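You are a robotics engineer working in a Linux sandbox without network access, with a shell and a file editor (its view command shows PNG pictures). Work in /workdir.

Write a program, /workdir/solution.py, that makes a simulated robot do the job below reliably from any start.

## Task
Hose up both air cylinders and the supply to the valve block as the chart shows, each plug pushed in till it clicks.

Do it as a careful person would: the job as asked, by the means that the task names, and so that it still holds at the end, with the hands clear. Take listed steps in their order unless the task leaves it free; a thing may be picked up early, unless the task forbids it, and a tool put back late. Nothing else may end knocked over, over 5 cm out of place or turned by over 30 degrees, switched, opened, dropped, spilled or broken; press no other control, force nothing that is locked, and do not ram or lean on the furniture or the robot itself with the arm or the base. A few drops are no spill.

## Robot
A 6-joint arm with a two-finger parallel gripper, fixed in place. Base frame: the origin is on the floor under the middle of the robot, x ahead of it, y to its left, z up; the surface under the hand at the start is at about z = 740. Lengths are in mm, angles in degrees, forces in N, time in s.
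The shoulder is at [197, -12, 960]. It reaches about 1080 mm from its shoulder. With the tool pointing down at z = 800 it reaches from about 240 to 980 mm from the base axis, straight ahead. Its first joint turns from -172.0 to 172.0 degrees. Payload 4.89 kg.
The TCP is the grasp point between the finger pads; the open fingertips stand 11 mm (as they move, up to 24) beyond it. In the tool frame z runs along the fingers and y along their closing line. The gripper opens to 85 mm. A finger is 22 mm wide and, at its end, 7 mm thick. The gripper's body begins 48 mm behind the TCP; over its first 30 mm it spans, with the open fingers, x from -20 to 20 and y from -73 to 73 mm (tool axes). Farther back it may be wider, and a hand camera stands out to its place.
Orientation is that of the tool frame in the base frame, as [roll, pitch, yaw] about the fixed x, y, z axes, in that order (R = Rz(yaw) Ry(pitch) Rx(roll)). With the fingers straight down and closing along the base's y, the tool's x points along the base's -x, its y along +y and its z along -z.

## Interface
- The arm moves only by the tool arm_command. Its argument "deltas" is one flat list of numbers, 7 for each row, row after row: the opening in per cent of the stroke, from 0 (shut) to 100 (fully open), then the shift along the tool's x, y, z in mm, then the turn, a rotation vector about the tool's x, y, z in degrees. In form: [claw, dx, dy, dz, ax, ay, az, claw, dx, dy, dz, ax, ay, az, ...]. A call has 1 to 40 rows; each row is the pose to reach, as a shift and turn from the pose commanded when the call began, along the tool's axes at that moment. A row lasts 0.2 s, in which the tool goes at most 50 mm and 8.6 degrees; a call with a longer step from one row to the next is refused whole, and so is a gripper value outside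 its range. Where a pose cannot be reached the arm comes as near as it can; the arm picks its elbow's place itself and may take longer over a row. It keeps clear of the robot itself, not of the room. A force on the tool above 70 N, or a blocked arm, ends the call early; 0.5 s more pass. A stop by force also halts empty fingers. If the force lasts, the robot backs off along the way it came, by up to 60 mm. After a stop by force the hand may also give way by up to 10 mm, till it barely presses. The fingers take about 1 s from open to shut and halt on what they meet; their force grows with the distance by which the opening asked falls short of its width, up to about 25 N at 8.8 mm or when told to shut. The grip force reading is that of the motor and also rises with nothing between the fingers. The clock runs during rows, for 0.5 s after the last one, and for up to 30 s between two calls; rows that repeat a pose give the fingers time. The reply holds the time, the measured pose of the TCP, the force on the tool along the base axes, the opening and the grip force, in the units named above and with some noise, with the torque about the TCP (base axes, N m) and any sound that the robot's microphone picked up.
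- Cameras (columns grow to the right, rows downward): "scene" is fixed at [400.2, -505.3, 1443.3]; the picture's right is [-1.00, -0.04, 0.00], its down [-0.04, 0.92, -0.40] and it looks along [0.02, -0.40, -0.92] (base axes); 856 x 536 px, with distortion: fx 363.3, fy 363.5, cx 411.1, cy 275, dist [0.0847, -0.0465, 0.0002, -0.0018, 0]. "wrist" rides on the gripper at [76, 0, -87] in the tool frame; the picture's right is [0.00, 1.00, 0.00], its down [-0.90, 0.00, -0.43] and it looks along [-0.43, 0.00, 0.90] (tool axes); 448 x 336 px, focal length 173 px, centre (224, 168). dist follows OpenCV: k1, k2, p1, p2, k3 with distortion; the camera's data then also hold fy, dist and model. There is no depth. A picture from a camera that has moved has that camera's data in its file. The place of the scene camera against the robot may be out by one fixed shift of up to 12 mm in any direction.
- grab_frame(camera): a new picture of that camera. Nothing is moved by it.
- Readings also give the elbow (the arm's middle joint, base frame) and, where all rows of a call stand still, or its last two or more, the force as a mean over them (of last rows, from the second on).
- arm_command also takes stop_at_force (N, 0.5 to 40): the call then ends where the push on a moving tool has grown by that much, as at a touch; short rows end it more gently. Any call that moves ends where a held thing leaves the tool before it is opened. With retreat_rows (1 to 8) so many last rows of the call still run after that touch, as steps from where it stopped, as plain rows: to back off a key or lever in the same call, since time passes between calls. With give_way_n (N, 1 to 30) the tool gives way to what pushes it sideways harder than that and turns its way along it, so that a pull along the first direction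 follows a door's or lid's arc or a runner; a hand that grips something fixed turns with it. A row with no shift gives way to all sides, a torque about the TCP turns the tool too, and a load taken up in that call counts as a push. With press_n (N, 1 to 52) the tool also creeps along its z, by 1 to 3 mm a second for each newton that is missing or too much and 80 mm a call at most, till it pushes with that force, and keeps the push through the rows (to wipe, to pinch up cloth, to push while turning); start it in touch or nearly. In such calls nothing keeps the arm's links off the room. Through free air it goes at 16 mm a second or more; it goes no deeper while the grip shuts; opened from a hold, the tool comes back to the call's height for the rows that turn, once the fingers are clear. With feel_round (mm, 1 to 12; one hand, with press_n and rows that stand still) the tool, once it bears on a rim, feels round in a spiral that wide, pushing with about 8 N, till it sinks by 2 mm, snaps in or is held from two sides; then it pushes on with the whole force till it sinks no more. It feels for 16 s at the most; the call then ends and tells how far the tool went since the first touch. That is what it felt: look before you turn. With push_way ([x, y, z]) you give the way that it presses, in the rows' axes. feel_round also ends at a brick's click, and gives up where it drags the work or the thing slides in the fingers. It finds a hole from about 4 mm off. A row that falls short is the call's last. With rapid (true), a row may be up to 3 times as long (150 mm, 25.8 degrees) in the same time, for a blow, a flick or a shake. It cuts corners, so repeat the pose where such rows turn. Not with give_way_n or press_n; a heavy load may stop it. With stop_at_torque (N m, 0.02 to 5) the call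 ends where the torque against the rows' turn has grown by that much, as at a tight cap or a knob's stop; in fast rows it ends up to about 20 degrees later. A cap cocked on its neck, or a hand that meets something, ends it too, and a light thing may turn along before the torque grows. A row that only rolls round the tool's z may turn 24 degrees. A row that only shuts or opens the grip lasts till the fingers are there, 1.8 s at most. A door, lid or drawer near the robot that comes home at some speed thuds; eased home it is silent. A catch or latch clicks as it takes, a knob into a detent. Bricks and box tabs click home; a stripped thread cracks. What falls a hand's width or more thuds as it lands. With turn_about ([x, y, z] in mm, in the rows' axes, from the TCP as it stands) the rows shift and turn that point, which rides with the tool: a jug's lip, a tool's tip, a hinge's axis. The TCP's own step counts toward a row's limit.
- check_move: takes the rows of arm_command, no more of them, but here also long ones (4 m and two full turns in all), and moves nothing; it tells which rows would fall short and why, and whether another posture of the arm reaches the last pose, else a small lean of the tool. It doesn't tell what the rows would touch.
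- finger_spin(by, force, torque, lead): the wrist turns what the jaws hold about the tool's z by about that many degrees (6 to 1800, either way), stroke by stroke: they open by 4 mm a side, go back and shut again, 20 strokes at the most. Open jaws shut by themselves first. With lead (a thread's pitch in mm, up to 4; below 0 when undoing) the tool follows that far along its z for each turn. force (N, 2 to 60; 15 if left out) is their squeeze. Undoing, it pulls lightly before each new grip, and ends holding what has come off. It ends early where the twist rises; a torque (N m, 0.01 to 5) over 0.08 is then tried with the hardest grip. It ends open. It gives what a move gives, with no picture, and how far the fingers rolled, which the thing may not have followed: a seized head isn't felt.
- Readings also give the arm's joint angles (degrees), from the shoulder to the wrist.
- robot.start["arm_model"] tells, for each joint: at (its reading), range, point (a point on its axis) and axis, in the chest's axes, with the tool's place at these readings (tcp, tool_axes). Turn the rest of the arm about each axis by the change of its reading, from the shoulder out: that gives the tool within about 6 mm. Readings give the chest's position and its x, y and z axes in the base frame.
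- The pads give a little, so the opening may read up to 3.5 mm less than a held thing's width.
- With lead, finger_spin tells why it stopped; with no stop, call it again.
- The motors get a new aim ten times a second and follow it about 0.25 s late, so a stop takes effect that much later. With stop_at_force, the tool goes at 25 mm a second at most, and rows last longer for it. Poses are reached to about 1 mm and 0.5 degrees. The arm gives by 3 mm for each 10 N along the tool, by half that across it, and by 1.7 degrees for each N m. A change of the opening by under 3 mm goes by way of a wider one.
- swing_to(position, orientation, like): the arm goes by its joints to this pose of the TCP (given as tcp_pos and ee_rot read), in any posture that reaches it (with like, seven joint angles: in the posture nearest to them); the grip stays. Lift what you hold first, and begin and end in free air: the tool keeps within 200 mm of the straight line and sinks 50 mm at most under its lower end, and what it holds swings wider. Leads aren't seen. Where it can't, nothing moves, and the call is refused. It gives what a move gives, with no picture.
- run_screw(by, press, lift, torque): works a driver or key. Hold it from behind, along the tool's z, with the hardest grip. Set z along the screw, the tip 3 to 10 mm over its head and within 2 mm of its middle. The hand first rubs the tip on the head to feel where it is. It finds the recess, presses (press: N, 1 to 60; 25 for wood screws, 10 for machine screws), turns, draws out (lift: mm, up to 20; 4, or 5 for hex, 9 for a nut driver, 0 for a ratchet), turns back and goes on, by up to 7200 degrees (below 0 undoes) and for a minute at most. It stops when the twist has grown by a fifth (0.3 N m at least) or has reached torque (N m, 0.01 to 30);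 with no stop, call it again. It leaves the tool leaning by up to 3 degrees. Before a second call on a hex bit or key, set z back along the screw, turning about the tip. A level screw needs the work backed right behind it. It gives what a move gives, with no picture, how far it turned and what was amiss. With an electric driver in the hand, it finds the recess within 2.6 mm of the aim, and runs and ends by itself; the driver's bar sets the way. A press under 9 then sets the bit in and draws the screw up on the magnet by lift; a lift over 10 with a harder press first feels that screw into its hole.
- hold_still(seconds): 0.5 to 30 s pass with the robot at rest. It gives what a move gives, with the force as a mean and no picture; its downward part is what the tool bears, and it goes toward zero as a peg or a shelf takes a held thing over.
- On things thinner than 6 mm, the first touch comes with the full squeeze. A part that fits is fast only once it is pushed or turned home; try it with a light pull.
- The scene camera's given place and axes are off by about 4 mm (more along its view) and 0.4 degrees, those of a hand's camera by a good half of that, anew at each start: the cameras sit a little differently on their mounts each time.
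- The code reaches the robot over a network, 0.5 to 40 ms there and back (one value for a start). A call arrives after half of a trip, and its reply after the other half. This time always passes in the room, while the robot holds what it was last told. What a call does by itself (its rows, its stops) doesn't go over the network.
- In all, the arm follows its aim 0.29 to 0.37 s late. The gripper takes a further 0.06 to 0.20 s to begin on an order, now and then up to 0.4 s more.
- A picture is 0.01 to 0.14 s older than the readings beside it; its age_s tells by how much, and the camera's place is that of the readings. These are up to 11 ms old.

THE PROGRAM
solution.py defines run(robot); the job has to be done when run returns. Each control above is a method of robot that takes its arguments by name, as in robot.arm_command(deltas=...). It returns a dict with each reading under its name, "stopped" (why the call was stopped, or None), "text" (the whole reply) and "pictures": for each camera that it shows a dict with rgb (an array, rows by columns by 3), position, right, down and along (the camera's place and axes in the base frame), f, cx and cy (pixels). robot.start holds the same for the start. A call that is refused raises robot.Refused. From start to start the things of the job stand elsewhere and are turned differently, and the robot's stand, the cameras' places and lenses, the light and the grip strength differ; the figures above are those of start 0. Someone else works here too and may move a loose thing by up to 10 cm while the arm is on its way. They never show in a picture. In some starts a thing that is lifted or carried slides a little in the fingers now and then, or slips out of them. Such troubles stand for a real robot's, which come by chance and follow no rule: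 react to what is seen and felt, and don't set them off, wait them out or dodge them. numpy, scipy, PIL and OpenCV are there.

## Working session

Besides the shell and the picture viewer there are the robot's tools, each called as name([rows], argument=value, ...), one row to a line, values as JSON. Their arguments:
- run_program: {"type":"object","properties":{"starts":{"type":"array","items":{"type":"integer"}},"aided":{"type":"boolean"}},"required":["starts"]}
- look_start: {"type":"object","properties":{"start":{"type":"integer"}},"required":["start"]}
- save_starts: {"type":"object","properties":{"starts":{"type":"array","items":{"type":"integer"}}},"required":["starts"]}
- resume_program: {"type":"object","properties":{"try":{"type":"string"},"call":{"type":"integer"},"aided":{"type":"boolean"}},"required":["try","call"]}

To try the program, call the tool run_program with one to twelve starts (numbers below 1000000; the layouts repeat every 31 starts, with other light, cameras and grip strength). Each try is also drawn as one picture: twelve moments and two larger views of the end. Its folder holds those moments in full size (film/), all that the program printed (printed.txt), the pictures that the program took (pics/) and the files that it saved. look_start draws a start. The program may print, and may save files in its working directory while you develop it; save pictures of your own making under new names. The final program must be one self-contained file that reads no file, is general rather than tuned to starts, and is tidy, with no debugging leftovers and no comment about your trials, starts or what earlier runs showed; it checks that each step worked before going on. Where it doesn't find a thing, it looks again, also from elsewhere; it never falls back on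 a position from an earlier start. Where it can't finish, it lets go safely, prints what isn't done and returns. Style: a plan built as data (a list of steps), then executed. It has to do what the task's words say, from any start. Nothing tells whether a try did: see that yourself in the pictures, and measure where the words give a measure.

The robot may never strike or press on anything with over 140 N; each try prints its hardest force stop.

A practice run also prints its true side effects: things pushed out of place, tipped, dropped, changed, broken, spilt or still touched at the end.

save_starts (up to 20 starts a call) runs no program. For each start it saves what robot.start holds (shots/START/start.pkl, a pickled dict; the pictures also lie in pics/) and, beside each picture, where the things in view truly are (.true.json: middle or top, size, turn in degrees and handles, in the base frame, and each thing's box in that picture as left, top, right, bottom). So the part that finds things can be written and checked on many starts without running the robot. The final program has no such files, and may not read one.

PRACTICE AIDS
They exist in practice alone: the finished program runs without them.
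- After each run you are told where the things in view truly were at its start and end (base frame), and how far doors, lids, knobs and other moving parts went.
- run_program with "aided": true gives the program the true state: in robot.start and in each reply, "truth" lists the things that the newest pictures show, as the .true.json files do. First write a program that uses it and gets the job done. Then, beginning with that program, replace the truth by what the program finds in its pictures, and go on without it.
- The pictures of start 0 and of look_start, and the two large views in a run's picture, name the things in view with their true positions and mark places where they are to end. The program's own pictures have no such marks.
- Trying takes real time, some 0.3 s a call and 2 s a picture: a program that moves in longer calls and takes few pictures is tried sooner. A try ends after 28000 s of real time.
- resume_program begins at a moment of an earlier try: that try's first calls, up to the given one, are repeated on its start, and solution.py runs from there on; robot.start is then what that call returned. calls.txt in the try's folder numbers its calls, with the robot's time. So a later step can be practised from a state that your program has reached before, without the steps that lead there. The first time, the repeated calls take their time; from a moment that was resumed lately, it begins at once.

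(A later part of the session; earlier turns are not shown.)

```bash
cd /workdir && wc -l src/*.py && cat src/a_geom.py src/d_arm.py
```

```text
  189 src/a_geom.py
   95 src/b_rail.py
  279 src/c_hoses.py
  165 src/d_arm.py
  132 src/e_grip.py
  236 src/f_plan.py
  305 src/g_task.py
 1401 total
"""Hose up two air cylinders and the supply to a valve block, guided by the wrist camera.

Lengths are in mm, angles in degrees, forces in N. Once the rail with the valve block is found,
everything is told in the rail's frame: the origin is on the table under the mouth of the block's
middle port, x runs along the rail toward the supply, y out of the ports and z up.
"""
import itertools
from dataclasses import dataclass, field

import cv2
import numpy as np
from scipy import ndimage
from scipy.optimize import least_squares
from scipy.spatial import cKDTree
from scipy.spatial.transform import Rotation

PORT_HEIGHT = 47.0
PORTS = {name: np.array([x, 0.0, PORT_HEIGHT]) for name, x in {
    "supply P": 360, "cylinder B1": 238, "cylinder A1": 142,
    "valve A1": 68, "valve B1": 34, "valve P": 0, "valve B2": -34, "valve A2": -68,
    "cylinder A2": -142, "cylinder B2": -238}.items()}
BORE_RADIUS = 4.7
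VALVE_BLOCK = ((-91, -68, 0), (91, -7, 77))
FIXTURES = np.array([                                       # boxes, by two opposite corners
    VALVE_BLOCK,
    ((-90, -72, 77), (90, -40, 92)),                        # its coils
    ((-323, -72, 0), (409, 0, 6)),                          # base plate
    ((127, -60, 0), (253, -7, 71)), ((-253, -60, 0), (-127, -7, 71)),    # cylinders
    ((253, -45, 27), (300, -22, 52)), ((-300, -45, 27), (-253, -22, 52)),  # their rods
    ((338, -57, 0), (382, -7, 77)), ((346, -52, 77), (374, -24, 92)),     # supply
], float)
TABLE_EDGE = 305.0      # in front of the ports
TABLE_Z = 740.0         # nominal, in the base frame; the true height comes from the rail's fit

HOSE_LENGTH = {"blue": 270.0, "yellow": 410.0, "red": 580.0}    # between the plugs
COLOURS = tuple(HOSE_LENGTH)
HOSE_RADIUS = 3.25
PLUG_RADIUS = 7.5
PLUG_HALF = 25.0        # from a plug's middle to its tip, and to where the hose begins
SEATED = 11.0           # how far a latched plug's middle stands out of the port


@dataclass(frozen=True)
class Link:
    colour: str
    ports: tuple

    def other(self, port):
        return self.ports[port == self.ports[0]]

    def __str__(self):
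        return f"the {self.colour} hose from {self.ports[0]} to {self.ports[1]}"


CHART = (
    Link("blue", ("valve A1", "cylinder A1")), Link("blue", ("valve A2", "cylinder A2")),
    Link("yellow", ("valve B1", "cylinder B1")), Link("yellow", ("valve B2", "cylinder B2")),
    Link("red", ("valve P", "supply P")),
)

ALONG, OUT, UP = np.eye(3)
FAR = 1e4


# ------------------------------------------------------------------ geometry

def unit(v):
    v = np.asarray(v, float)
    return v / np.maximum(np.linalg.norm(v, axis=-1, keepdims=True), 1e-9)


def turn(axis, degrees):
    return Rotation.from_rotvec(unit(axis) * degrees, degrees=True).as_matrix()


def wrap(degrees):
    return (degrees + 180.0) % 360.0 - 180.0


def heading(v):
    return float(np.degrees(np.arctan2(v[1], v[0])))


def bearing(yaw, rise=0.0):
    """The unit vector with this heading and this angle over the level."""
    yaw, rise = np.broadcast_arrays(np.radians(yaw), np.radians(rise))
    return np.stack([np.cos(yaw) * np.cos(rise), np.sin(yaw) * np.cos(rise), np.sin(rise)], -1)


def sample(image, pixels):
    """Bilinear lookup of an image at an array of (column, row) places."""
    flat = np.ascontiguousarray(pixels, np.float32).reshape(-1, 2)
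    count = len(flat)
    flat = np.concatenate([flat, np.zeros((1024 - count % 1024, 2), np.float32)]).reshape(-1, 1024, 2)
    values = cv2.remap(image, flat, None, cv2.INTER_LINEAR, borderMode=cv2.BORDER_CONSTANT)
    return values.reshape((-1,) + image.shape[2:])[:count].reshape(pixels.shape[:-1] + image.shape[2:])


@dataclass
class Frame:
    """An upright frame, told in the base frame."""
    origin: np.ndarray
    yaw: float

    @property
    def axes(self):
        return turn(UP, self.yaw)

    def local(self, points):
        return (np.asarray(points, float) - self.origin) @ self.axes


BASE = Frame(np.zeros(3), 0.0)


# ------------------------------------------------------------------ pictures

def gripper_mask(shape, gap):
    """The part of a wrist picture that the gripper may cover at this opening."""
    share = gap / 85.0
    inner, top = 2 + 52 * share, 176 + 12 * share ** 2
    half = [(inner, top), (inner + 28, top), (inner + 58, top + 56), (224, 290 - 10 * share),
            (224, 336), (0, 336), (0, 280), (inner + 12 * share, 280), (inner, top + 34)]
    mask = np.zeros(shape, np.uint8)
    for side in (-1, 1):
        cv2.fillPoly(mask, [np.int32([(224 + side * x, y) for x, y in half])], 1)
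    return mask > 0


class View:
    """A wrist picture with the camera's pose and how much each pixel shows of each hose colour."""

    def __init__(self, picture, gap, white=None):
        self.given_place = np.array(picture["position"], float)
        self.given_axes = np.column_stack([picture["right"], picture["down"], picture["along"]])
        self.focal = float(picture["f"])
        self.centre = np.array([picture["cx"], picture["cy"]]) - 0.5
        self.locate(np.zeros(6), BASE)
        rgb = np.asarray(picture["rgb"], np.float32)
        self.clear = np.float32(~gripper_mask(rgb.shape[:2], gap))
        backdrop = rgb[self.clear > 0]
        self.white = np.median(backdrop, 0) if white is None else white
        rgb = np.float32(rgb / self.white * (self.white[1] / np.median(backdrop[:, 1])))
        r, g, b = cv2.split(rgb)
        light = rgb.max(2) + 0.15
        self.tint = {
            "red": np.clip((r - np.maximum(g, b) - 1.5 * np.maximum(g - b, 0)) / light / 0.48, 0, 1),
            "yellow": np.clip((np.minimum(r, g) - b - 0.7 * np.maximum(r - g, 0)) / light / 0.36, 0, 1),
            "blue": np.clip(((b - r) / light - 0.08) / 0.42, 0, 1),
        }
        self.brass = np.clip((r - b) / light / 0.3, 0, 1)
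        self.bright = r

    def locate(self, mount, frame):
        """Tell the camera's pose in `frame`; `mount` is its true shift and turn from the given pose."""
        self.place = frame.local(self.given_place + self.given_axes @ mount[:3])
        self.axes = frame.axes.T @ self.given_axes @ Rotation.from_rotvec(mount[3:], degrees=True).as_matrix()
        return self

    def project(self, points):
        v = (np.asarray(points) - self.place) @ self.axes
        return self.centre + self.focal * v[..., :2] / np.maximum(v[..., 2:], 1e-3)

    def sees(self, points):
        return sample(self.clear, self.project(points)) > 0.99

    def depth_to(self, boxes, margin):
        """For each pixel, the distance at which its ray meets one of the boxes, grown by `margin`."""
        rows, columns = np.indices(self.clear.shape)
        flat = (np.dstack([columns, rows]) - self.centre) / self.focal
        rays = unit(np.dstack([flat, np.ones_like(rows)]) @ self.axes.T)
        slowness = np.ascontiguousarray(1 / (rays.transpose(2, 0, 1) + 1e-9), np.float32)
        depth = np.full(rows.shape, FAR, np.float32)
        for box in np.asarray(boxes, float):
            a, b = (np.float32(side - self.place)[:, None, None] * slowness for side in box + [[-margin], [margin]])
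            enter, leave = np.minimum(a, b).max(0), np.maximum(a, b).min(0)
            np.minimum(depth, enter, out=depth, where=(enter < leave) & (enter > 0))
        return depth

    def witness(self):
        """For each colour, how far each pixel can tell whether that colour is behind it: not where
        the gripper or another hose covers it, nor where the rail has a like colour."""
        nuts = [(port - (10, 7, 10), port + (10, 0, 10)) for port in PORTS.values()]
        alike = {"blue": self.depth_to([VALVE_BLOCK], 3.0) < FAR, "yellow": self.depth_to(nuts, 2.0) < FAR, "red": 0}
        anything = sum(self.tint.values())
        self.rail_depth = self.depth_to(FIXTURES, -1.0)
        self.trust = {colour: np.float32(self.clear * (1 - alike[colour]) * np.clip(1 - 2.5 * (anything - tint), 0, 1))
                      for colour, tint in self.tint.items()}
        return self


# ------------------------------------------------------------------ the arm

@dataclass
class Pose:
    """The TCP's place, with the fingers down and the camera's side toward `yaw` (not wrapped), then
    rolled about the tool's x and pitched about its y. A positive pitch lowers the camera."""
    place: np.ndarray
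    yaw: float
    pitch: float = 0.0
    roll: float = 0.0

    @property
    def axes(self):
        return Rotation.from_euler("ZXY", (self.yaw, self.roll, self.pitch), degrees=True).as_matrix() * (1, -1, -1)

    @property
    def angles(self):
        return np.array([self.yaw, self.pitch, self.roll])

    def local(self, points):
        return (np.asarray(points) - self.place) @ self.axes

    def shifted(self, by):
        return Pose(self.place + by, *self.angles)

    def drawn_back(self, by):
        return self.shifted(-by * self.axes[:, 2])

    def toward(self, other, share):
        return Pose(self.place + share * (other.place - self.place),
                    *(self.angles + share * (other.angles - self.angles)))


class Arm:
    """Moves the tool through poses given in `frame` and keeps the newest readings."""
    WRIST, FOREARM_END, SIDESTEP, STRETCH = 242.0, 99.7, 133.3, 800.0

    def __init__(self, robot):
        self.robot = robot
        self.reading = robot.start
        self.frame = BASE
        self.claw = 100.0

    @property
    def hub(self):
        start = self.robot.start
        return self.frame.local(np.add(start["arm_model"]["point"][0], start["chest position"]))

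    @property
    def pose(self):
        turned = Rotation.from_euler("xyz", self.reading["ee_rot"], degrees=True)
        yaw, roll, pitch = (turned * Rotation.from_euler("x", 180, degrees=True)).as_euler("ZXY", degrees=True)
        joints = self.reading["joint angles"]
        rough = 180.0 + joints[0] - joints[-1]
        return Pose(self.frame.local(self.reading["tcp_pos"]), rough + wrap(yaw - rough) - self.frame.yaw, pitch, roll)

    @property
    def gap(self):
        return self.reading["finger_gap"]

    @property
    def force(self):
        return np.array(self.reading.get("mean force", self.reading["force"]), float) @ self.frame.axes

    @property
    def clicked(self):
        heard = [line for line in self.reading["text"].splitlines() if line.startswith("heard")]
        return any("snap" in line or "click" in line for line in heard)

    def swing(self, wrist):
        """The first joint's angle for a wrist at this offset from the hub, and how many degrees further
        it may turn before the elbow meets the robot's own mast."""
        x, y, z = np.moveaxis(wrist, -1, 0)
        radius = np.maximum(np.hypot(x, y), self.SIDESTEP)
        swing = np.degrees(np.arctan2(y, x) - np.arcsin(self.SIDESTEP / radius))
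        return swing, swing + self.frame.yaw + 77 + 0.045 * radius - 0.016 * np.maximum(z - 100, 0)

    def overreach(self, places):
        """Roughly how far each place on the table lies outside of what the upright tool reaches with ease."""
        wrists = places + self.WRIST * UP - self.hub
        return np.maximum(0, np.linalg.norm(wrists[..., :2], axis=-1) - 870) + 8 * np.maximum(0, 4 - self.swing(wrists)[1])

    def reaches(self, pose):
        """Whether the arm gets to a pose with its elbow bent and its joints inside their ranges."""
        axes = pose.axes
        wrist = pose.place - self.WRIST * axes[:, 2] - self.hub
        swing, spare = self.swing(wrist)
        if spare < 0 or np.hypot(*wrist[:2]) < 280:
            return False
        across = bearing(swing + 90)
        link = unit(np.cross(across, axes[:, 2]))
        forearm_end = wrist + self.FOREARM_END * link - self.SIDESTEP * across
        spin = np.degrees(np.arctan2(link @ axes[:, 1], link @ axes[:, 0]))
        rough = 180.0 + swing - pose.yaw
        return np.linalg.norm(forearm_end) < self.STRETCH and abs(rough + wrap(-spin - rough)) < 168

    def within_reach(self, pose):
        """This pose, moved away from the mast, or leaned outward and drawn in, as far as the arm needs."""
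        spare = self.swing(pose.place - self.WRIST * pose.axes[:, 2] - self.hub)[1]
        outward = unit((pose.place - self.hub) * (1, 1, 0))
        if spare < 0:
            outward = bearing(heading(outward) - 130)
        pitch, roll = -outward @ bearing(pose.yaw), outward @ bearing(pose.yaw + 90)
        for k in range(120):
            lean = min(2 * k, 30) * (spare >= 0)
            leaned = Pose(pose.place - outward * 3 * k, pose.yaw, pose.pitch + lean * pitch, pose.roll + lean * roll)
            if self.reaches(leaned):
                return leaned
        return pose

    def send(self, rows, **options):
        self.reading = self.robot.arm_command(deltas=[float(v) for row in rows for v in row], **options)
        return not self.reading["stopped"]

    def move(self, *goals, speed=220.0, spin=40.0, rest=0, gently=False, **options):
        """Go through the poses at this many mm and degrees a second; `gently` eases each start and
        stop, so that a hanging hose doesn't swing. False if stopped on the way."""
        steps = [self.pose]
        for goal in goals:
            last, turns = steps[-1], goal.angles - steps[-1].angles
            time = max(np.linalg.norm(goal.place - last.place) / speed,
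                       min(np.abs(turns).sum(), 1.3 * np.linalg.norm(turns)) / spin)
            count = max(1, int(np.ceil(time / 0.2)))
            steps += [last.toward(goal, k / count) for k in range(1, count + 1)]
        count, batch_size = len(steps) - 1, 40
        marks = np.r_[np.arange(1, count + 1), np.full(rest, count)]
        if gently:
            calls = int(np.ceil(count / 25))
            batch_size = max(14, int(np.ceil(1.6 * count / calls)))
            eased = 0.5 - 0.5 * np.cos(np.pi * np.arange(1, batch_size + 1) / batch_size)
            marks = (np.arange(calls)[:, None] + eased).ravel() * count / calls
        poses = [steps[int(mark)].toward(steps[min(int(mark) + 1, count)], mark % 1) for mark in marks]
        start = steps[0]
        for first in range(0, len(poses), batch_size):
            batch = poses[first:first + batch_size]
            turns = Rotation.from_matrix([start.axes.T @ step.axes for step in batch]).as_rotvec(degrees=True)
            if not self.send([[self.claw, *start.local(step.place), *by] for step, by in zip(batch, turns)], **options):
                return False
            start = batch[-1]
        return True

    def settle(self, goal, within=0.8, tries=4):
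        """Take out what is left of the error after a move through free air."""
        for _ in range(tries):
            now = self.pose
            if np.linalg.norm(now.place - goal.place) < within and np.abs(now.angles - goal.angles).max() < 0.7:
                return
            self.move(now.toward(goal, 0.8), speed=30.0)

    def nudge(self, by, speed=25.0, rest=0, **options):
        """Shift the commanded pose, whatever the tool bears. False if stopped."""
        shift = np.asarray(by, float) @ self.pose.axes
        count = int(np.clip(np.ceil(np.linalg.norm(shift) / speed / 0.2), 1, 40 - rest))
        shares = [k / count for k in range(1, count + 1)] + [1.0] * rest
        return self.send([[self.claw, *(share * shift), 0, 0, 0] for share in shares], **options)

    def aim_fingers(self, gap):
        """Set the opening for the moves that follow."""
        self.claw = float(np.clip(gap / 85.0 * 100.0, 0.0, 100.0))

    def open_to(self, gap):
        self.aim_fingers(gap)
        self.nudge(np.zeros(3))
```

```bash
cd /workdir && cat src/e_grip.py src/f_plan.py
```

```text
# ------------------------------------------------------------------ where to take hold

FINGERTIP = 24.0        # beyond the TCP, at the small openings used here
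SLEEVE_GRIP = 12.0      # how far behind a plug's middle the pads' middle goes
CARRY_HEIGHT = 110.0    # of the TCP, over the seated plugs
LOW_HEIGHT = 90.0       # the same, just clearing them
RAIL_SKIN = np.concatenate([
    np.stack(np.meshgrid(*(np.linspace(a, b, int((b - a) / 7) + 2) for a, b in zip(low, high))), -1).reshape(-1, 3)
    for low, high in [*FIXTURES, *((port - (9, 7, 10), port + (9, 0, 10)) for port in PORTS.values())]])


def room_for_hand(pose, gap, points):
    """The least distance from the gripper and its camera to any of the points."""
    x, y, z = pose.local(points).T
    up, half = FINGERTIP - z, gap / 2
    width = np.interp(up, (20, 21, 38, 45, 60, 80, 105), (half + 7.5, half + 12, half + 12, half + 30, half + 38, 66, 66))
    depth = np.interp(up, (38, 45, 100, 105), (11, 20, 20, 45))
    gripper = np.max([np.abs(x) - depth, np.abs(y) - width, -up], 0)
    camera = np.max([np.abs(x - 66) - 30, np.abs(y) - 45, z + 70], 0)
    return np.minimum(gripper, camera).min(initial=FAR)


def room_for_fingers(pose, gap, things):
    """The least distance from the fingers, and the space between them, to balls given as (x, y, z, radius)."""
    x, y, z = pose.local(things[:, :3]).T
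    return (np.max([np.abs(x) - 11, np.abs(y) - gap / 2 - 7.5, z - FINGERTIP], 0) - things[:, 3]).min(initial=FAR)


@dataclass
class Grip:
    """With a `shove`, the fingers first come down that far to the side of `pose`, stay above the
    neighbouring hose there and push the plug away from it."""
    pose: Pose
    gap: float
    cost: float
    shove: np.ndarray

    @property
    def entry(self):
        return self.pose.shifted(-self.shove).drawn_back(7.5 * self.shove.any())


def grips_at(arm, point, yaws, radius, things, pitches, rolls):
    """The ways to pinch a lying cylinder at this point of its axis, the best first."""
    things = things[np.linalg.norm(things[:, :2] - point[:2], axis=1) < 110]
    rigid = np.concatenate([RAIL_SKIN[np.linalg.norm(RAIL_SKIN - point, axis=1) < 190],
                            things[(things[:, 3] > HOSE_RADIUS) & (things[:, 2] > 40), :3] + PLUG_RADIUS * UP])
    grips = []
    for yaw, pitch, roll in itertools.product(yaws, pitches, rolls):
        axes = Pose(point, yaw, pitch, roll).axes
        sag = 11 * abs(axes[2, 0]) + (radius + 7.5) * abs(axes[2, 1])
        depths = {min(8.0, (point[2] - floor - sag) / -axes[2, 2]) for floor in (0.7, 2 * HOSE_RADIUS + 1)}
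        shoves = (0, -7, 7, -13, 13) if radius == PLUG_RADIUS and not roll else (0,)
        for depth in depths:
            pose = Pose(point - (FINGERTIP - depth) * axes[:, 2], yaw, pitch, roll)
            if (depth + 9 * abs(axes[2, 0]) < 0.16 * radius + 0.7
                    or not arm.reaches(pose) or not arm.reaches(pose.drawn_back(70))):
                continue
            for play, shove in itertools.product((6.0, 4.0, 2.5), shoves):
                grip = Grip(pose.shifted(shove * axes[:, 1]), 2 * (radius + play), 0.0, shove * axes[:, 1])
                fingers = min(room_for_fingers(grip.pose, grip.gap, things), room_for_fingers(grip.entry, grip.gap, things) + 3)
                if fingers > 0:
                    hand = min(room_for_hand(at, grip.gap, rigid) for at in (grip.pose, grip.entry))
                    grip.cost = (abs(pitch) + 4 * abs(roll) + 3 * (6 - play) + 2 * abs(shove) + 8 * max(0, 4 - depth)
                                 + 3 * max(0, 7 - hand) + 8 * max(0, 4 - fingers))
                    if hand > 2.0:
                        grips.append(grip)
    return sorted(grips, key=lambda grip: grip.cost)


@dataclass
class Hold:
    """A plug in the fingers: its middle in the tool's frame, and the pitch that levels it."""
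    colour: str
    middle: np.ndarray
    pitch: float

    @classmethod
    def of(cls, plug, pose):
        back = plug.back @ pose.axes
        return cls(plug.colour, pose.local(plug.middle) * (1, 0, 1), -np.degrees(np.arctan2(back[2], back[0])))

    @property
    def back(self):
        return bearing(0.0, -self.pitch)

    def slid(self, way_back):
        return Hold(self.colour, self.middle + way_back * self.back, self.pitch)

    def tipped(self, degrees):
        """This hold after the hose's weight has turned the plug's tip up between the pads."""
        return Hold(self.colour, self.slid(SLEEVE_GRIP).middle, self.pitch - degrees).slid(-SLEEVE_GRIP)

    def pose_for(self, middle, yaw, roll=0.0):
        axes = Pose(middle, yaw, self.pitch, roll).axes
        return Pose(middle - axes @ self.middle, yaw, self.pitch, roll)

    def plug_at(self, pose):
        back = pose.axes @ self.back
        return Plug(self.colour, pose.place + pose.axes @ self.middle, heading(back), np.degrees(np.arcsin(back[2])))


def seated_pose(arm, hold, port):
    """The pose that seats the held plug in a port, rolled about the plug no more than the reach asks; or None."""
    for roll in (0, -10, -20, -28, -35, -42, -48):
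        pose = hold.pose_for(PORTS[port] + SEATED * OUT, 90.0, roll)
        if arm.reaches(pose.shifted(-10 * OUT)) and arm.reaches(pose.shifted(60 * OUT + 40 * UP)):
            return pose if room_for_hand(pose, 26.0, RAIL_SKIN) > 2.0 else None
    return None


def tool_yaw(yaw):
    """The turn of this heading that lies nearest to the ports' own."""
    return 90.0 + wrap(yaw - 90.0)


def grip_for_port(arm, plug, port, things):
    """The best grip on a plug with which the arm can also seat it in the port, or None."""
    if plug.score and abs(plug.rise) < 25:
        for grip in grips_at(arm, plug.point(SLEEVE_GRIP), [tool_yaw(plug.yaw)], PLUG_RADIUS, things,
                             (0, 10, 20, 28), (0, -6, 6, -12, 12)):
            if seated_pose(arm, Hold.of(plug, grip.pose.shifted(-grip.shove)), port):
                return grip
    return None


def balls(paths=(), plugs=()):
    """Hoses and plugs as rows of (x, y, z, radius)."""
    return np.concatenate([np.zeros((0, 4))] + [np.c_[path, np.full(len(path), HOSE_RADIUS)] for path in paths] + [
        np.c_[plug.point([-21.0, -14, -3, 4, 11, 18]), (4, 4, 8, 7.5, 7.5, 7)] for plug in plugs])


# ------------------------------------------------------------------ what to do next

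@dataclass
class Scene:
    """What a look over the table showed. `fitted` holds each link's plugs that stand in its ports;
    `margins` tells for each colour how sure it is which plugs belong together."""
    hoses: list = field(default_factory=list)
    plugs: list = field(default_factory=list)
    fitted: dict = field(default_factory=dict)
    margins: dict = field(default_factory=dict)

    @classmethod
    def seen_in(cls, views):
        scene, evidence = cls(), Evidence(views)
        for link in CHART:
            scene.fitted[link] = list(filter(None, (plug_in_port(views, link.colour, port) for port in link.ports)))
            scene.plugs += scene.fitted[link]
        for colour in COLOURS:
            fitted = [ends for link, ends in scene.fitted.items() if link.colour == colour]
            hoses, plugs, scene.margins[colour] = find_hoses(evidence, colour, fitted)
            scene.hoses += [hose if hose.ends[1] else hose.with_guessed_end() for hose in hoses if hose]
            scene.plugs += plugs
        return scene

    def is_done(self, link):
        return sum(not plug.is_proud for plug in self.fitted[link]) == 2

    @property
    def bows(self):
        return [hose for hose in self.hoses if all(end.port for end in hose.ends)]

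    def apart_from(self, hose):
        return balls([other.path for other in self.hoses if other is not hose],
                     [plug for plug in self.plugs if plug not in hose.ends])

    def around(self, hose, plug, way_back=0.0):
        """Everything but a plug and the stretch of its hose that lies this far behind it."""
        path = hose.path_from(plug)
        path = path[np.abs(PLUG_HALF + Hose.STEP * np.arange(len(path)) - way_back) > 45]
        return np.concatenate([self.apart_from(hose), balls([path], [hose.other(plug)])])

    def inside_bows(self, points):
        """How deep each point lies inside the bows of the finished hoses, seen from above; below 0 outside."""
        outlines = [np.float32(np.r_[bow.path[:1] * (1, -1, 1), bow.path, bow.path[-1:] * (1, -1, 1)][:, :2]) for bow in self.bows]
        return np.array([max((cv2.pointPolygonTest(outline, (float(x), float(y)), True) for outline in outlines), default=-FAR)
                         for x, y, _ in points])

    def is_threaded(self, hose, plug):
        """Whether the plug lies inside a bow that its hose passes under, so that lifting it would hook the bow."""
        for bow in self.bows:
            if Scene([bow]).inside_bows(plug.point([SLEEVE_GRIP]))[0] > 0:
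                gaps, nearest = cKDTree(bow.path[:, :2]).query(hose.path[:, :2])
                if (bow.path[nearest, 2] > hose.path[:, 2] - 3)[gaps < 5].any():
                    return True
        return False

    def spot_costs(self, arm, hose, middles, yaws):
        """How ill each of these places would suit for taking up a plug of this hose."""
        others = np.concatenate([self.apart_from(hose)[:, :2], [[FAR, FAR]]])
        body = middles[:, None] + bearing(yaws)[:, None] * np.array([-15.0, 5, 25])[:, None]
        room = cKDTree(others).query(body[..., :2])[0].min(1)
        return (3 * np.maximum(0, 36 - room) + 5 * np.maximum(0, self.inside_bows(middles) + 30)
                + 4 * np.maximum(0, np.abs(middles[:, 1] - 170) - 85)
                + 3 * np.maximum(0, np.abs(middles[:, 0] - 30) - 440) + 1.5 * arm.overreach(middles)
                + 3 * np.maximum(0, np.abs(wrap(yaws - 90)) - 120))


@dataclass
class Lay:
    """How a hanging hose is laid down before its first plug goes to `port`: straight along the rail
    and `lane` in front of it, with its tail toward the link's other port."""
    link: Link
    port: str
    lane: float

    @property
    def side(self):
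        return np.sign((PORTS[self.link.other(self.port)] - PORTS[self.port]) @ ALONG)

    @property
    def length(self):
        return HOSE_LENGTH[self.link.colour]

    @property
    def hanging_height(self):
        return min(self.length + 70, 620)

    @property
    def tail(self):
        """Where the free plug lies once the first is in."""
        return self.spot(self.length - 42, PLUG_RADIUS)

    def spot(self, way, height):
        return np.array([PORTS[self.port] @ ALONG + self.side * way, self.lane, height])

    def poses(self, pitch):
        """From hanging over the tail's place, down along an arc that keeps the hose stretched."""
        arc = [self.spot(self.length - 95 - (self.length - 45) * sine, LOW_HEIGHT + (self.length + 10 - LOW_HEIGHT) * cosine)
               for cosine, sine, _ in bearing(np.arange(0, 91, 15))]
        return [Pose(place, 90 - 90 * self.side, pitch) for place in [self.spot(self.length - 95, self.hanging_height), *arc]]

    def cost(self, arm, scene, hose):
        hanging = self.poses(0.0)[0]
        last_stretch = [self.spot(self.length - way, 0.0) for way in range(60, 170, 10)]
        return (scene.spot_costs(arm, hose, self.tail[None], np.array([90 + 90 * self.side]))[0]
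                + 2 * np.linalg.norm(arm.within_reach(hanging).place - hanging.place)
                + 4 * (scene.inside_bows(last_stretch) > -10).sum() + 0.25 * abs(self.lane - 145))


@dataclass
class Pick:
    """A plug and the port it is meant for. `grip` is None if it lies awkwardly; only a first end has a `lay`."""
    hose: Hose
    plug: Plug
    port: str
    grip: Grip
    lay: Lay = None


def failures_at(point, failed):
    return sum(np.linalg.norm((point - place)[:2]) < 15 for place in failed)


def usable_grip(arm, scene, hose, plug, port, failed):
    if failures_at(plug.middle, failed) < 2 and not scene.is_threaded(hose, plug):
        return grip_for_port(arm, plug, port, scene.around(hose, plug))
    return None


def next_link(arm, scene, colour):
    """A half-fitted link, else the one whose tail can't well be laid outward and needs the room in the middle."""
    links = [link for link in CHART if link.colour == colour and not scene.is_done(link)]
    return max(links, key=lambda link: (len(scene.fitted[link]), arm.overreach(Lay(link, link.ports[0], 145).tail)), default=None)


def pick_first_end(arm, scene, link, failed):
    """The best plug to begin a link with, minding that the link's bow will cover what lies in front of its ports."""
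    low, high = sorted(PORTS[port] @ ALONG for port in link.ports)
    options, later = [], {}
    for hose in scene.hoses:
        if hose.ends[0].colour != link.colour or hose.ends[0].port:
            continue
        for port in link.ports:
            lays = [Lay(link, port, lane) for lane in range(110, 241, 10)]
            lay_cost, lay = min(((lay.cost(arm, scene, hose), lay) for lay in lays), key=lambda pair: pair[0])
            for plug in hose.ends:
                grip = usable_grip(arm, scene, hose, plug, port, failed)
                cost = (2 * grip.cost if grip else 700 - 200 * plug.score) + 150 * failures_at(plug.middle, failed)
                covered = low - 40 < plug.middle[0] < high + 40 and plug.middle[1] < 0.35 * lay.length + 80
                later[hose] = min(later.get(hose, FAR), 500 if covered else cost)
                options.append((cost + lay_cost + 15 * (abs(wrap(plug.yaw - 90 + 90 * lay.side)) > 90),
                                Pick(hose, plug, port, grip, lay)))
    return min(options, key=lambda option: option[0] - 0.8 * later[option[1].hose], default=(0, None))[1]


def pick_second_end(arm, scene, link, failed):
    """The free plug of a half-fitted link. If it isn't surely the right one, it gets no grip."""
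    anchor, = scene.fitted[link]
    hose = next(hose for hose in scene.hoses if hose.ends[0] is anchor)
    plug, port = hose.ends[1], link.other(anchor.port)
    sure = plug.score and scene.margins[link.colour] > 3
    if not sure and not failed:
        return None
    return Pick(hose, plug, port, usable_grip(arm, scene, hose, plug, port, failed) if sure else None)


def resting_curves(anchor, other_port):
    """The curves in which a hose stays lying when it leaves a port toward the other's side, each up to
    the middle of its free plug. Tighter ones would spring open."""
    way = np.arange(0, HOSE_LENGTH[anchor.colour] + PLUG_HALF + 1, Hose.STEP)
    side = np.sign((PORTS[other_port] - anchor.middle) @ ALONG)
    start = anchor.point(PLUG_HALF) * (1, 1, 0) + PLUG_RADIUS * UP
    curves = []
    for radius, bend in itertools.product((130, 150, 170, 190, 215), (50, 60, 70, 80, 90, 100, 110)):
        steps = Hose.STEP * bearing(90 - side * np.minimum(np.degrees(way / radius), bend))
        curves.append(start + np.cumsum(steps, 0) - steps)
    return np.array([curve for curve in curves if curve[:, 1].max() < TABLE_EDGE - 25])


@dataclass
class Shift:
    """Pinch something of this width at `point`, and take it to `goal`."""
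    grip: Grip
    width: float
    point: np.ndarray
    goal: Pose


def plan_shift(arm, scene, pick, failed):
    """How to get an awkward plug into the open, by itself or by its hose; or None."""
    hose, plug = pick.hose, pick.plug
    line = np.concatenate([plug.point([0.0, 5, 10, 15, 20]), hose.path_from(plug)])
    anchor, threaded = hose.other(plug), scene.is_threaded(hose, plug)
    best_cost, best = FAR, None
    for index in (2, *range(8, len(line) - 14, 3)):
        way_back, on_plug = index * Hose.STEP, index == 2
        if best_cost < 0.4 * way_back:
            break
        point = plug.point(SLEEVE_GRIP) if on_plug else line[index]
        if (on_plug and not plug.score or line[index:index + 12, 1].max() > TABLE_EDGE - 10 and not on_plug
                or threaded and scene.inside_bows([point])[0] > -10):
            continue
        yaw = heading(line[index + 2] - line[index - 2])
        radius, rolls = (PLUG_RADIUS, (0, -10, 10, -15, 15, -20, 20)) if on_plug else (HOSE_RADIUS, (0, -5, 5, -10, 10))
        grips = grips_at(arm, point, (tool_yaw(yaw), tool_yaw(yaw + 180)), radius, scene.around(hose, plug, way_back),
                         (0, 10, -10, 20, -20, 28), rolls)
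        if not grips:
            continue
        if anchor.port:
            curves = resting_curves(anchor, pick.port)
            at = max(2, curves.shape[1] - 1 - index)
            places, backs = curves[:, at], unit(curves[:, at - 2] - curves[:, at])
            yaws = np.degrees(np.arctan2(backs[:, 1], backs[:, 0]))
            turns = wrap(yaws - yaw)
            costs = scene.spot_costs(arm, hose, places - way_back * backs, yaws)
        else:
            ways, lengths, turns = (v.ravel() for v in np.meshgrid(
                np.arange(0, 360, 20.0), (35, 60, 90, 130, 180), (0, -20, 20, -45, 45)))
            shifts = bearing(ways) * lengths[:, None]
            places = point + shifts
            near_ends, far_ends = (places + np.hypot(*offset[:2]) * bearing(heading(offset) + turns)
                                   for offset in (plug.middle - point, anchor.middle - point))
            costs = (scene.spot_costs(arm, hose, near_ends, plug.yaw + turns) + 0.15 * lengths + 0.3 * np.abs(turns)
                     + (0.0 if on_plug else 0.6) * np.maximum(0, -shifts @ bearing(yaw))
                     + 2 * np.maximum(0, far_ends[:, 1] - (TABLE_EDGE - 45)))
        costs += grips[0].cost + 0.4 * way_back + 4 * np.maximum(0, 30 - np.linalg.norm((places - point)[:, :2], axis=1))
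        costs += 60 * failures_at(point, failed) + 50 * np.array([failures_at(place, failed) for place in places])
        pose = grips[0].pose
        for k in np.argsort(costs)[:60]:
            goal = Pose(np.r_[(places[k] + pose.place - point)[:2], min(pose.place[2], 34.0)], *(pose.angles + (turns[k], 0, 0)))
            if (costs[k] < best_cost and arm.reaches(goal) and room_for_hand(goal, 30.0, RAIL_SKIN) > 5
                    and scene.inside_bows([places[k]])[0] < -15):
                best_cost, best = costs[k], Shift(grips[0], 2 * radius, point, goal)
    return best
```

```bash
cd /workdir && cat src/g_task.py
```

```text
# ------------------------------------------------------------------ the job

OVERVIEWS = [Pose(np.array([x, y, 1080.0]), yaw) for x, y, yaw in
             ((450, -400, 90), (600, -450, 90), (300, -500, 90), (450, -300, 120), (200, -450, 50))]
PORT_VIEWS = [Pose(np.array(place, float), yaw, pitch) for place, yaw, pitch in (
    ((-170, 75, 122), 90, 25), ((-60, 60, 107), 35, 10), ((0, 50, 102), 90, 0), ((60, 60, 107), 145, 10),
    ((0, 90, 107), 90, 35), ((190, 75, 122), 90, 25), ((300, 70, 122), 115, 20))]
TABLE_VIEWS = [Pose(np.array([x, y, 195.0]), 90.0) for x, y in (
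    (360, 20), (110, 10), (-110, 30), (-340, 10), (-360, 160), (-160, 190), (20, 140), (200, 190), (390, 160))]
PARKED = Pose(np.array([0.0, 190.0, 300.0]), 90.0)
# Aims at a bore, the likeliest first: how far the plug has tipped in the fingers, and a shift up and along.
AIMS = ((0, 0, 0), (3, 0, 0), (0, 1.5, 0), (6, 0, 0), (0, 0, 1.5), (0, 0, -1.5), (0, 3, 0), (9, 0, 0))
PATIENCE = 9            # setbacks in a row after which a step is given up


class Setback(Exception):
    """An attempt went wrong in a way that a new look and a new attempt may mend."""


class Job:
    def __init__(self, robot):
        self.robot = robot
        self.arm = Arm(robot)
        self.mount = np.zeros(6)
        self.white = None
        self.scene = Scene(fitted={link: [] for link in CHART})
        self.scene_is_fresh = False
        self.hold = None
        self.way_back = []          # the poses by which the held thing can be put down safely
        self.failed = []            # where attempts on the present plug have gone wrong
        self.chance = np.random.default_rng(0)

    # ---- looking

    def look(self, pose=None):
        if pose is not None:
            self.arm.move(self.arm.within_reach(pose), rest=2)
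        picture = self.robot.grab_frame(camera="wrist")["pictures"]["wrist"]
        return View(picture, self.arm.gap, self.white).locate(self.mount, self.arm.frame)

    def find_ports(self):
        """Find the rail, then measure it and the camera's mount on the ports' bores."""
        for overview in OVERVIEWS:
            self.rise()
            self.arm.frame, self.white = BASE, None
            view = self.look(overview)
            rough = find_rail(view)
            if rough is None:
                continue
            self.arm.frame, self.white = rough, view.white
            rail, mount, misfits = calibrate([self.look(pose) for pose in PORT_VIEWS], rough)
            if len(misfits) >= 8 and np.median(misfits) < 0.35:
                self.arm.frame, self.mount = rail, mount
                return
        self.rise()
        self.arm.frame = BASE
        raise Setback("the valve block was not found")

    def survey(self):
        """Look over the ports and the table in front of them; after a failure, from other places."""
        self.arm.aim_fingers(85.0)
        poses = TABLE_VIEWS if self.arm.pose.place[1] < 100 else TABLE_VIEWS[::-1]
        scatter = 25.0 * bool(self.failed) * self.chance.uniform((-1, -0.2, -0.5), 1, (len(poses), 3))
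        self.scene = Scene.seen_in([self.look(pose.shifted(by)).witness() for pose, by in zip(poses, scatter)])
        self.scene_is_fresh = True

    def look_closely(self, plug, grip):
        """Measure a plug from both sides and from above, on the way to it."""
        self.arm.aim_fingers(grip.gap)
        side = bearing(grip.pose.yaw + 90)
        over = Pose(plug.middle * (1, 1, 0) + 130 * UP, grip.pose.yaw)
        poses = [over.shifted(way * side) for way in (-75, 75)]
        poses = [pose.shifted(max(0, -10 - pose.place[1]) * OUT) for pose in poses]
        poses.sort(key=lambda pose: np.linalg.norm(pose.place - self.arm.pose.place))
        seen = fit_plug(plug, [self.look(pose).witness() for pose in poses + [grip.entry.drawn_back(65)]])
        if seen.score < 0.7 or not seen.is_like(plug, 7.0):
            raise Setback("the plug is not where it was")
        if abs(seen.rise) < 5 and seen.middle[2] < PLUG_RADIUS + 1.5:
            seen.middle[2], seen.rise = PLUG_RADIUS, 0.0
        return seen

    def check_hold(self):
        """See how far the plug has slid in the fingers, and allow for it."""
        slide, clarity = sleeve_edge(self.look(), self.hold.plug_at(self.arm.pose))
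        if clarity < 0.3 or not -9 < slide < 9.5:
            raise Setback("the plug has slid too far in the fingers")
        self.hold = self.hold.slid(slide)

    # ---- handling

    def rise(self):
        """Bring the empty hand up to where it clears the rail and the hoses."""
        pose = self.arm.pose
        if pose.place[2] < 125:
            self.arm.move(pose.drawn_back((125 - pose.place[2]) / -pose.axes[2, 2]), speed=120)

    def take(self, grip, width):
        """Close the fingers on something of this width. Returns the pose in which they closed."""
        arm = self.arm
        arm.aim_fingers(grip.gap)
        arm.move(grip.entry.drawn_back(18), speed=100)
        arm.settle(grip.entry.drawn_back(17), within=1.0, tries=2)
        poses = [grip.entry, grip.entry.shifted(1.3 * grip.shove), grip.pose] if grip.shove.any() else [grip.pose]
        arm.move(*poses, speed=20, stop_at_force=6)
        if np.linalg.norm(grip.pose.place - arm.pose.place) > 3.5:
            raise Setback("something is in the fingers' way")
        arm.settle(grip.pose, tries=1)
        before = arm.pose
        arm.open_to(0.0)
        if not width - 3.5 < arm.gap < width + 3.0:
            arm.open_to(grip.gap)
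            raise Setback("the fingers did not close on the right thing")
        return before

    def carry(self, *poses, speed=130.0, wary=False):
        """Move with something in the fingers; `wary` goes slowly and stops as soon as the hose catches."""
        manner = dict(speed=25.0, stop_at_force=7) if wary else dict(speed=speed, gently=True)
        went = self.arm.move(*map(self.arm.within_reach, poses), **manner)
        if self.arm.gap < 2.0 or "left the" in (self.arm.reading["stopped"] or ""):
            self.way_back = []
            raise Setback("it slipped out of the fingers")
        if not went or np.linalg.norm(self.arm.force) > 10:
            raise Setback("the hose is caught")

    def let_go(self):
        """Put down whatever the fingers still hold, open them and draw the hand up."""
        arm, way, self.way_back, self.hold = self.arm, self.way_back, [], None
        if way and arm.gap > 2.0:
            arm.move(*map(arm.within_reach, way), speed=25, stop_at_force=6)
        if arm.claw == 0.0:
            arm.open_to(max(arm.gap + 11.5, 20.0))
        self.rise()

    def shift(self, pick):
        """Take a plug that can't be used as it lies into the open."""
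        shift = plan_shift(self.arm, self.scene, pick, self.failed)
        if shift is None:
            raise Setback("there is no place to take hold of the hose")
        self.failed += [shift.point, shift.goal.place]
        self.arm.aim_fingers(shift.grip.gap)
        self.arm.move(self.arm.within_reach(shift.grip.entry.drawn_back(110)))
        self.take(shift.grip, shift.width)
        self.carry(shift.grip.pose.drawn_back(14), shift.goal.drawn_back(14), wary=True)
        self.arm.move(shift.goal.drawn_back(2), speed=25, stop_at_force=4)

    def draw_out_and_lay(self, pick, seat):
        """Lift a hose by its plug till it hangs free of the others, lay it down on top of them, and
        turn the plug to its port so low that the tail stays where it was laid."""
        start, lay = self.arm.pose, pick.lay
        lifted = start.drawn_back(50)
        top = Pose(np.array([start.place[0], np.clip(start.place[1], 120, 180), lay.hanging_height]), start.yaw, start.pitch)
        pinned = self.scene.inside_bows(pick.hose.path).max() > -10 or pick.hose.path[:, 1].min() < 5
        self.way_back = [lifted, start.drawn_back(3)]
        self.carry(*(lifted.toward(top, share) for share in (0, 0.33, 0.67, 1.0)), wary=pinned)
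        hanging, *descent = lay.poses(self.hold.pitch)
        self.way_back = [descent[-1], self.hold.pose_for(lay.spot(-60, PLUG_RADIUS + 4), hanging.yaw)]
        self.carry(self.arm.pose.toward(hanging, 0.5), hanging)
        self.carry(*descent)
        front = seat.shifted(50 * OUT + (LOW_HEIGHT - seat.place[2]) * UP)
        self.carry(front, speed=80)
        self.way_back = [seat.shifted(34 * OUT), front, *self.way_back]

    def bring_round(self, anchor, seat):
        """Carry the free plug of a half-fitted hose round to its port, so that the hose bows outward."""
        start = self.arm.pose
        inward = unit((anchor.point(100.0) - start.place) * (1, 1, 0))
        lifted = start.shifted(25 * inward + (CARRY_HEIGHT - start.place[2]) * UP)
        ahead = seat.shifted(85 * OUT + (CARRY_HEIGHT - seat.place[2]) * UP)
        midway = lifted.toward(ahead, 0.5)
        midway.place[1] = max(midway.place[1], 140.0)
        self.way_back = [start.drawn_back(40), start.drawn_back(3)]
        self.carry(start.drawn_back(20), lifted, midway, ahead, wary=True)
        self.way_back = [seat.shifted(34 * OUT), ahead, midway, lifted, *self.way_back[1:]]

    def push_home(self, port, roll):
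        """Find the bore with the held plug and push it in till it latches."""
        arm, middle = self.arm, PORTS[port] + SEATED * OUT
        self.carry(self.hold.pose_for(middle + 34 * OUT + 3 * UP, 90.0, roll), speed=80)
        for tip, up, along in AIMS:
            seat = self.hold.tipped(tip).pose_for(middle + up * UP + along * ALONG, 90.0, roll)
            ready = seat.shifted(20 * OUT)
            arm.move(ready, speed=30)
            arm.settle(ready, within=0.7)
            arm.nudge(-13 * OUT, speed=10, rest=2)
            if arm.force @ OUT < 9 and self.press(seat):
                self.way_back = []
                return
            self.carry(ready, speed=40)
            self.check_hold()
        raise Setback("the plug did not go in")

    def press(self, seat):
        """Push a plug that stands in its bore on to the click, and try it with a light pull."""
        arm = self.arm
        for _ in range(6):
            if arm.clicked or arm.force @ OUT > 24 or (arm.pose.place - seat.place) @ OUT < -3.5:
                break
            arm.nudge(-4 * OUT, speed=10, rest=2)
        deepest = arm.pose.place
        if not arm.clicked and (deepest - seat.place) @ OUT > 0:
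            return False
        for _ in range(8):
            arm.nudge(np.clip((arm.force @ OUT + 7) / 3.5, 1, 5) * OUT, rest=2)
            if (arm.pose.place - deepest) @ OUT > 6:
                break
            if arm.force @ OUT < -5.5:
                arm.nudge(-4.5 * OUT, rest=1)
                return True
        return False

    def press_again(self, plug):
        """Seat a plug that stands in its port unlatched."""
        hold = Hold(plug.colour, np.array([-SLEEVE_GRIP, 0.0, 16.5]), 0.0)
        seat = seated_pose(self.arm, hold, plug.port)
        grip = Grip(hold.pose_for(plug.middle, 90.0, seat.roll), 26.0, 0.0, np.zeros(3))
        self.arm.aim_fingers(grip.gap)
        self.arm.move(self.arm.within_reach(grip.pose.drawn_back(80)))
        self.take(grip, 2 * PLUG_RADIUS)
        if not self.press(seat):
            raise Setback("the plug did not latch")

    def plug_in(self, link):
        """Seat one more end of a link's hose, or bring it nearer to that."""
        arm, scene, fitted = self.arm, self.scene, self.scene.fitted[link]
        proud = [plug for plug in fitted if plug.is_proud]
        if proud:
            return self.press_again(proud[0])
        pick = (pick_second_end if fitted else pick_first_end)(arm, scene, link, self.failed)
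        self.failed.append(pick.plug.middle if pick else PORTS[link.ports[0]])
        if pick is None:
            raise Setback("no plug of that hose is clearly in sight")
        if pick.grip:
            seen = self.look_closely(pick.plug, pick.grip)
            pick.grip = grip_for_port(arm, seen, pick.port, scene.around(pick.hose, pick.plug))
        if not pick.grip:
            return self.shift(pick)
        roll = seated_pose(arm, Hold.of(seen, pick.grip.pose.shifted(-pick.grip.shove)), pick.port).roll
        self.hold = Hold.of(seen, self.take(pick.grip, 2 * PLUG_RADIUS).shifted(-pick.grip.shove))
        seat = self.hold.pose_for(PORTS[pick.port] + SEATED * OUT, 90.0, roll)
        if fitted:
            self.bring_round(fitted[0], seat)
        else:
            self.draw_out_and_lay(pick, seat)
        self.check_hold()
        self.push_home(pick.port, roll)

    # ---- the steps

    def fit(self, colour):
        """Work on the hoses of a colour till a new look shows all their plugs seated."""
        most, attempts, trouble = -1, 0, "its plug is not seated"
        while True:
            if not self.scene_is_fresh:
                self.survey()
            link = next_link(self.arm, self.scene, colour)
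            if link is None:
                return
            seated = sum(not plug.is_proud for ends in self.scene.fitted.values() for plug in ends)
            if seated > most:
                most, attempts, self.failed = seated, 0, []
            if attempts == PATIENCE:
                raise Setback(f"{link}: {trouble}")
            attempts, self.scene_is_fresh = attempts + 1, False
            try:
                self.plug_in(link)
            except Setback as setback:
                trouble = setback
            finally:
                self.let_go()

    def park(self):
        self.arm.aim_fingers(85.0)
        self.arm.move(PARKED)


@dataclass(frozen=True)
class Step:
    what: str
    action: object
    arguments: tuple = ()
    vital: bool = False


# The hoses go from the innermost bows outward, so that none bars the way to a port.
PLAN = [
    Step("find the ports", Job.find_ports, vital=True),
    *(Step(f"fit the {colour} hoses", Job.fit, (colour,)) for colour in COLOURS),
    *(Step(f"make good the {colour} hoses", Job.fit, (colour,)) for colour in COLOURS),
    Step("take the hand away", Job.park),
]


def run(robot):
    job = Job(robot)
    for step in PLAN:
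        try:
            step.action(job, *step.arguments)
        except (Setback, robot.Refused) as trouble:
            print(f"Could not {step.what} ({trouble}).")
            if step.vital:
                break
    undone = [str(link) for link in CHART if not job.scene.is_done(link)]
    print("Not done: " + "; ".join(undone) if undone else "All five hoses are plugged in at both ends.")
```

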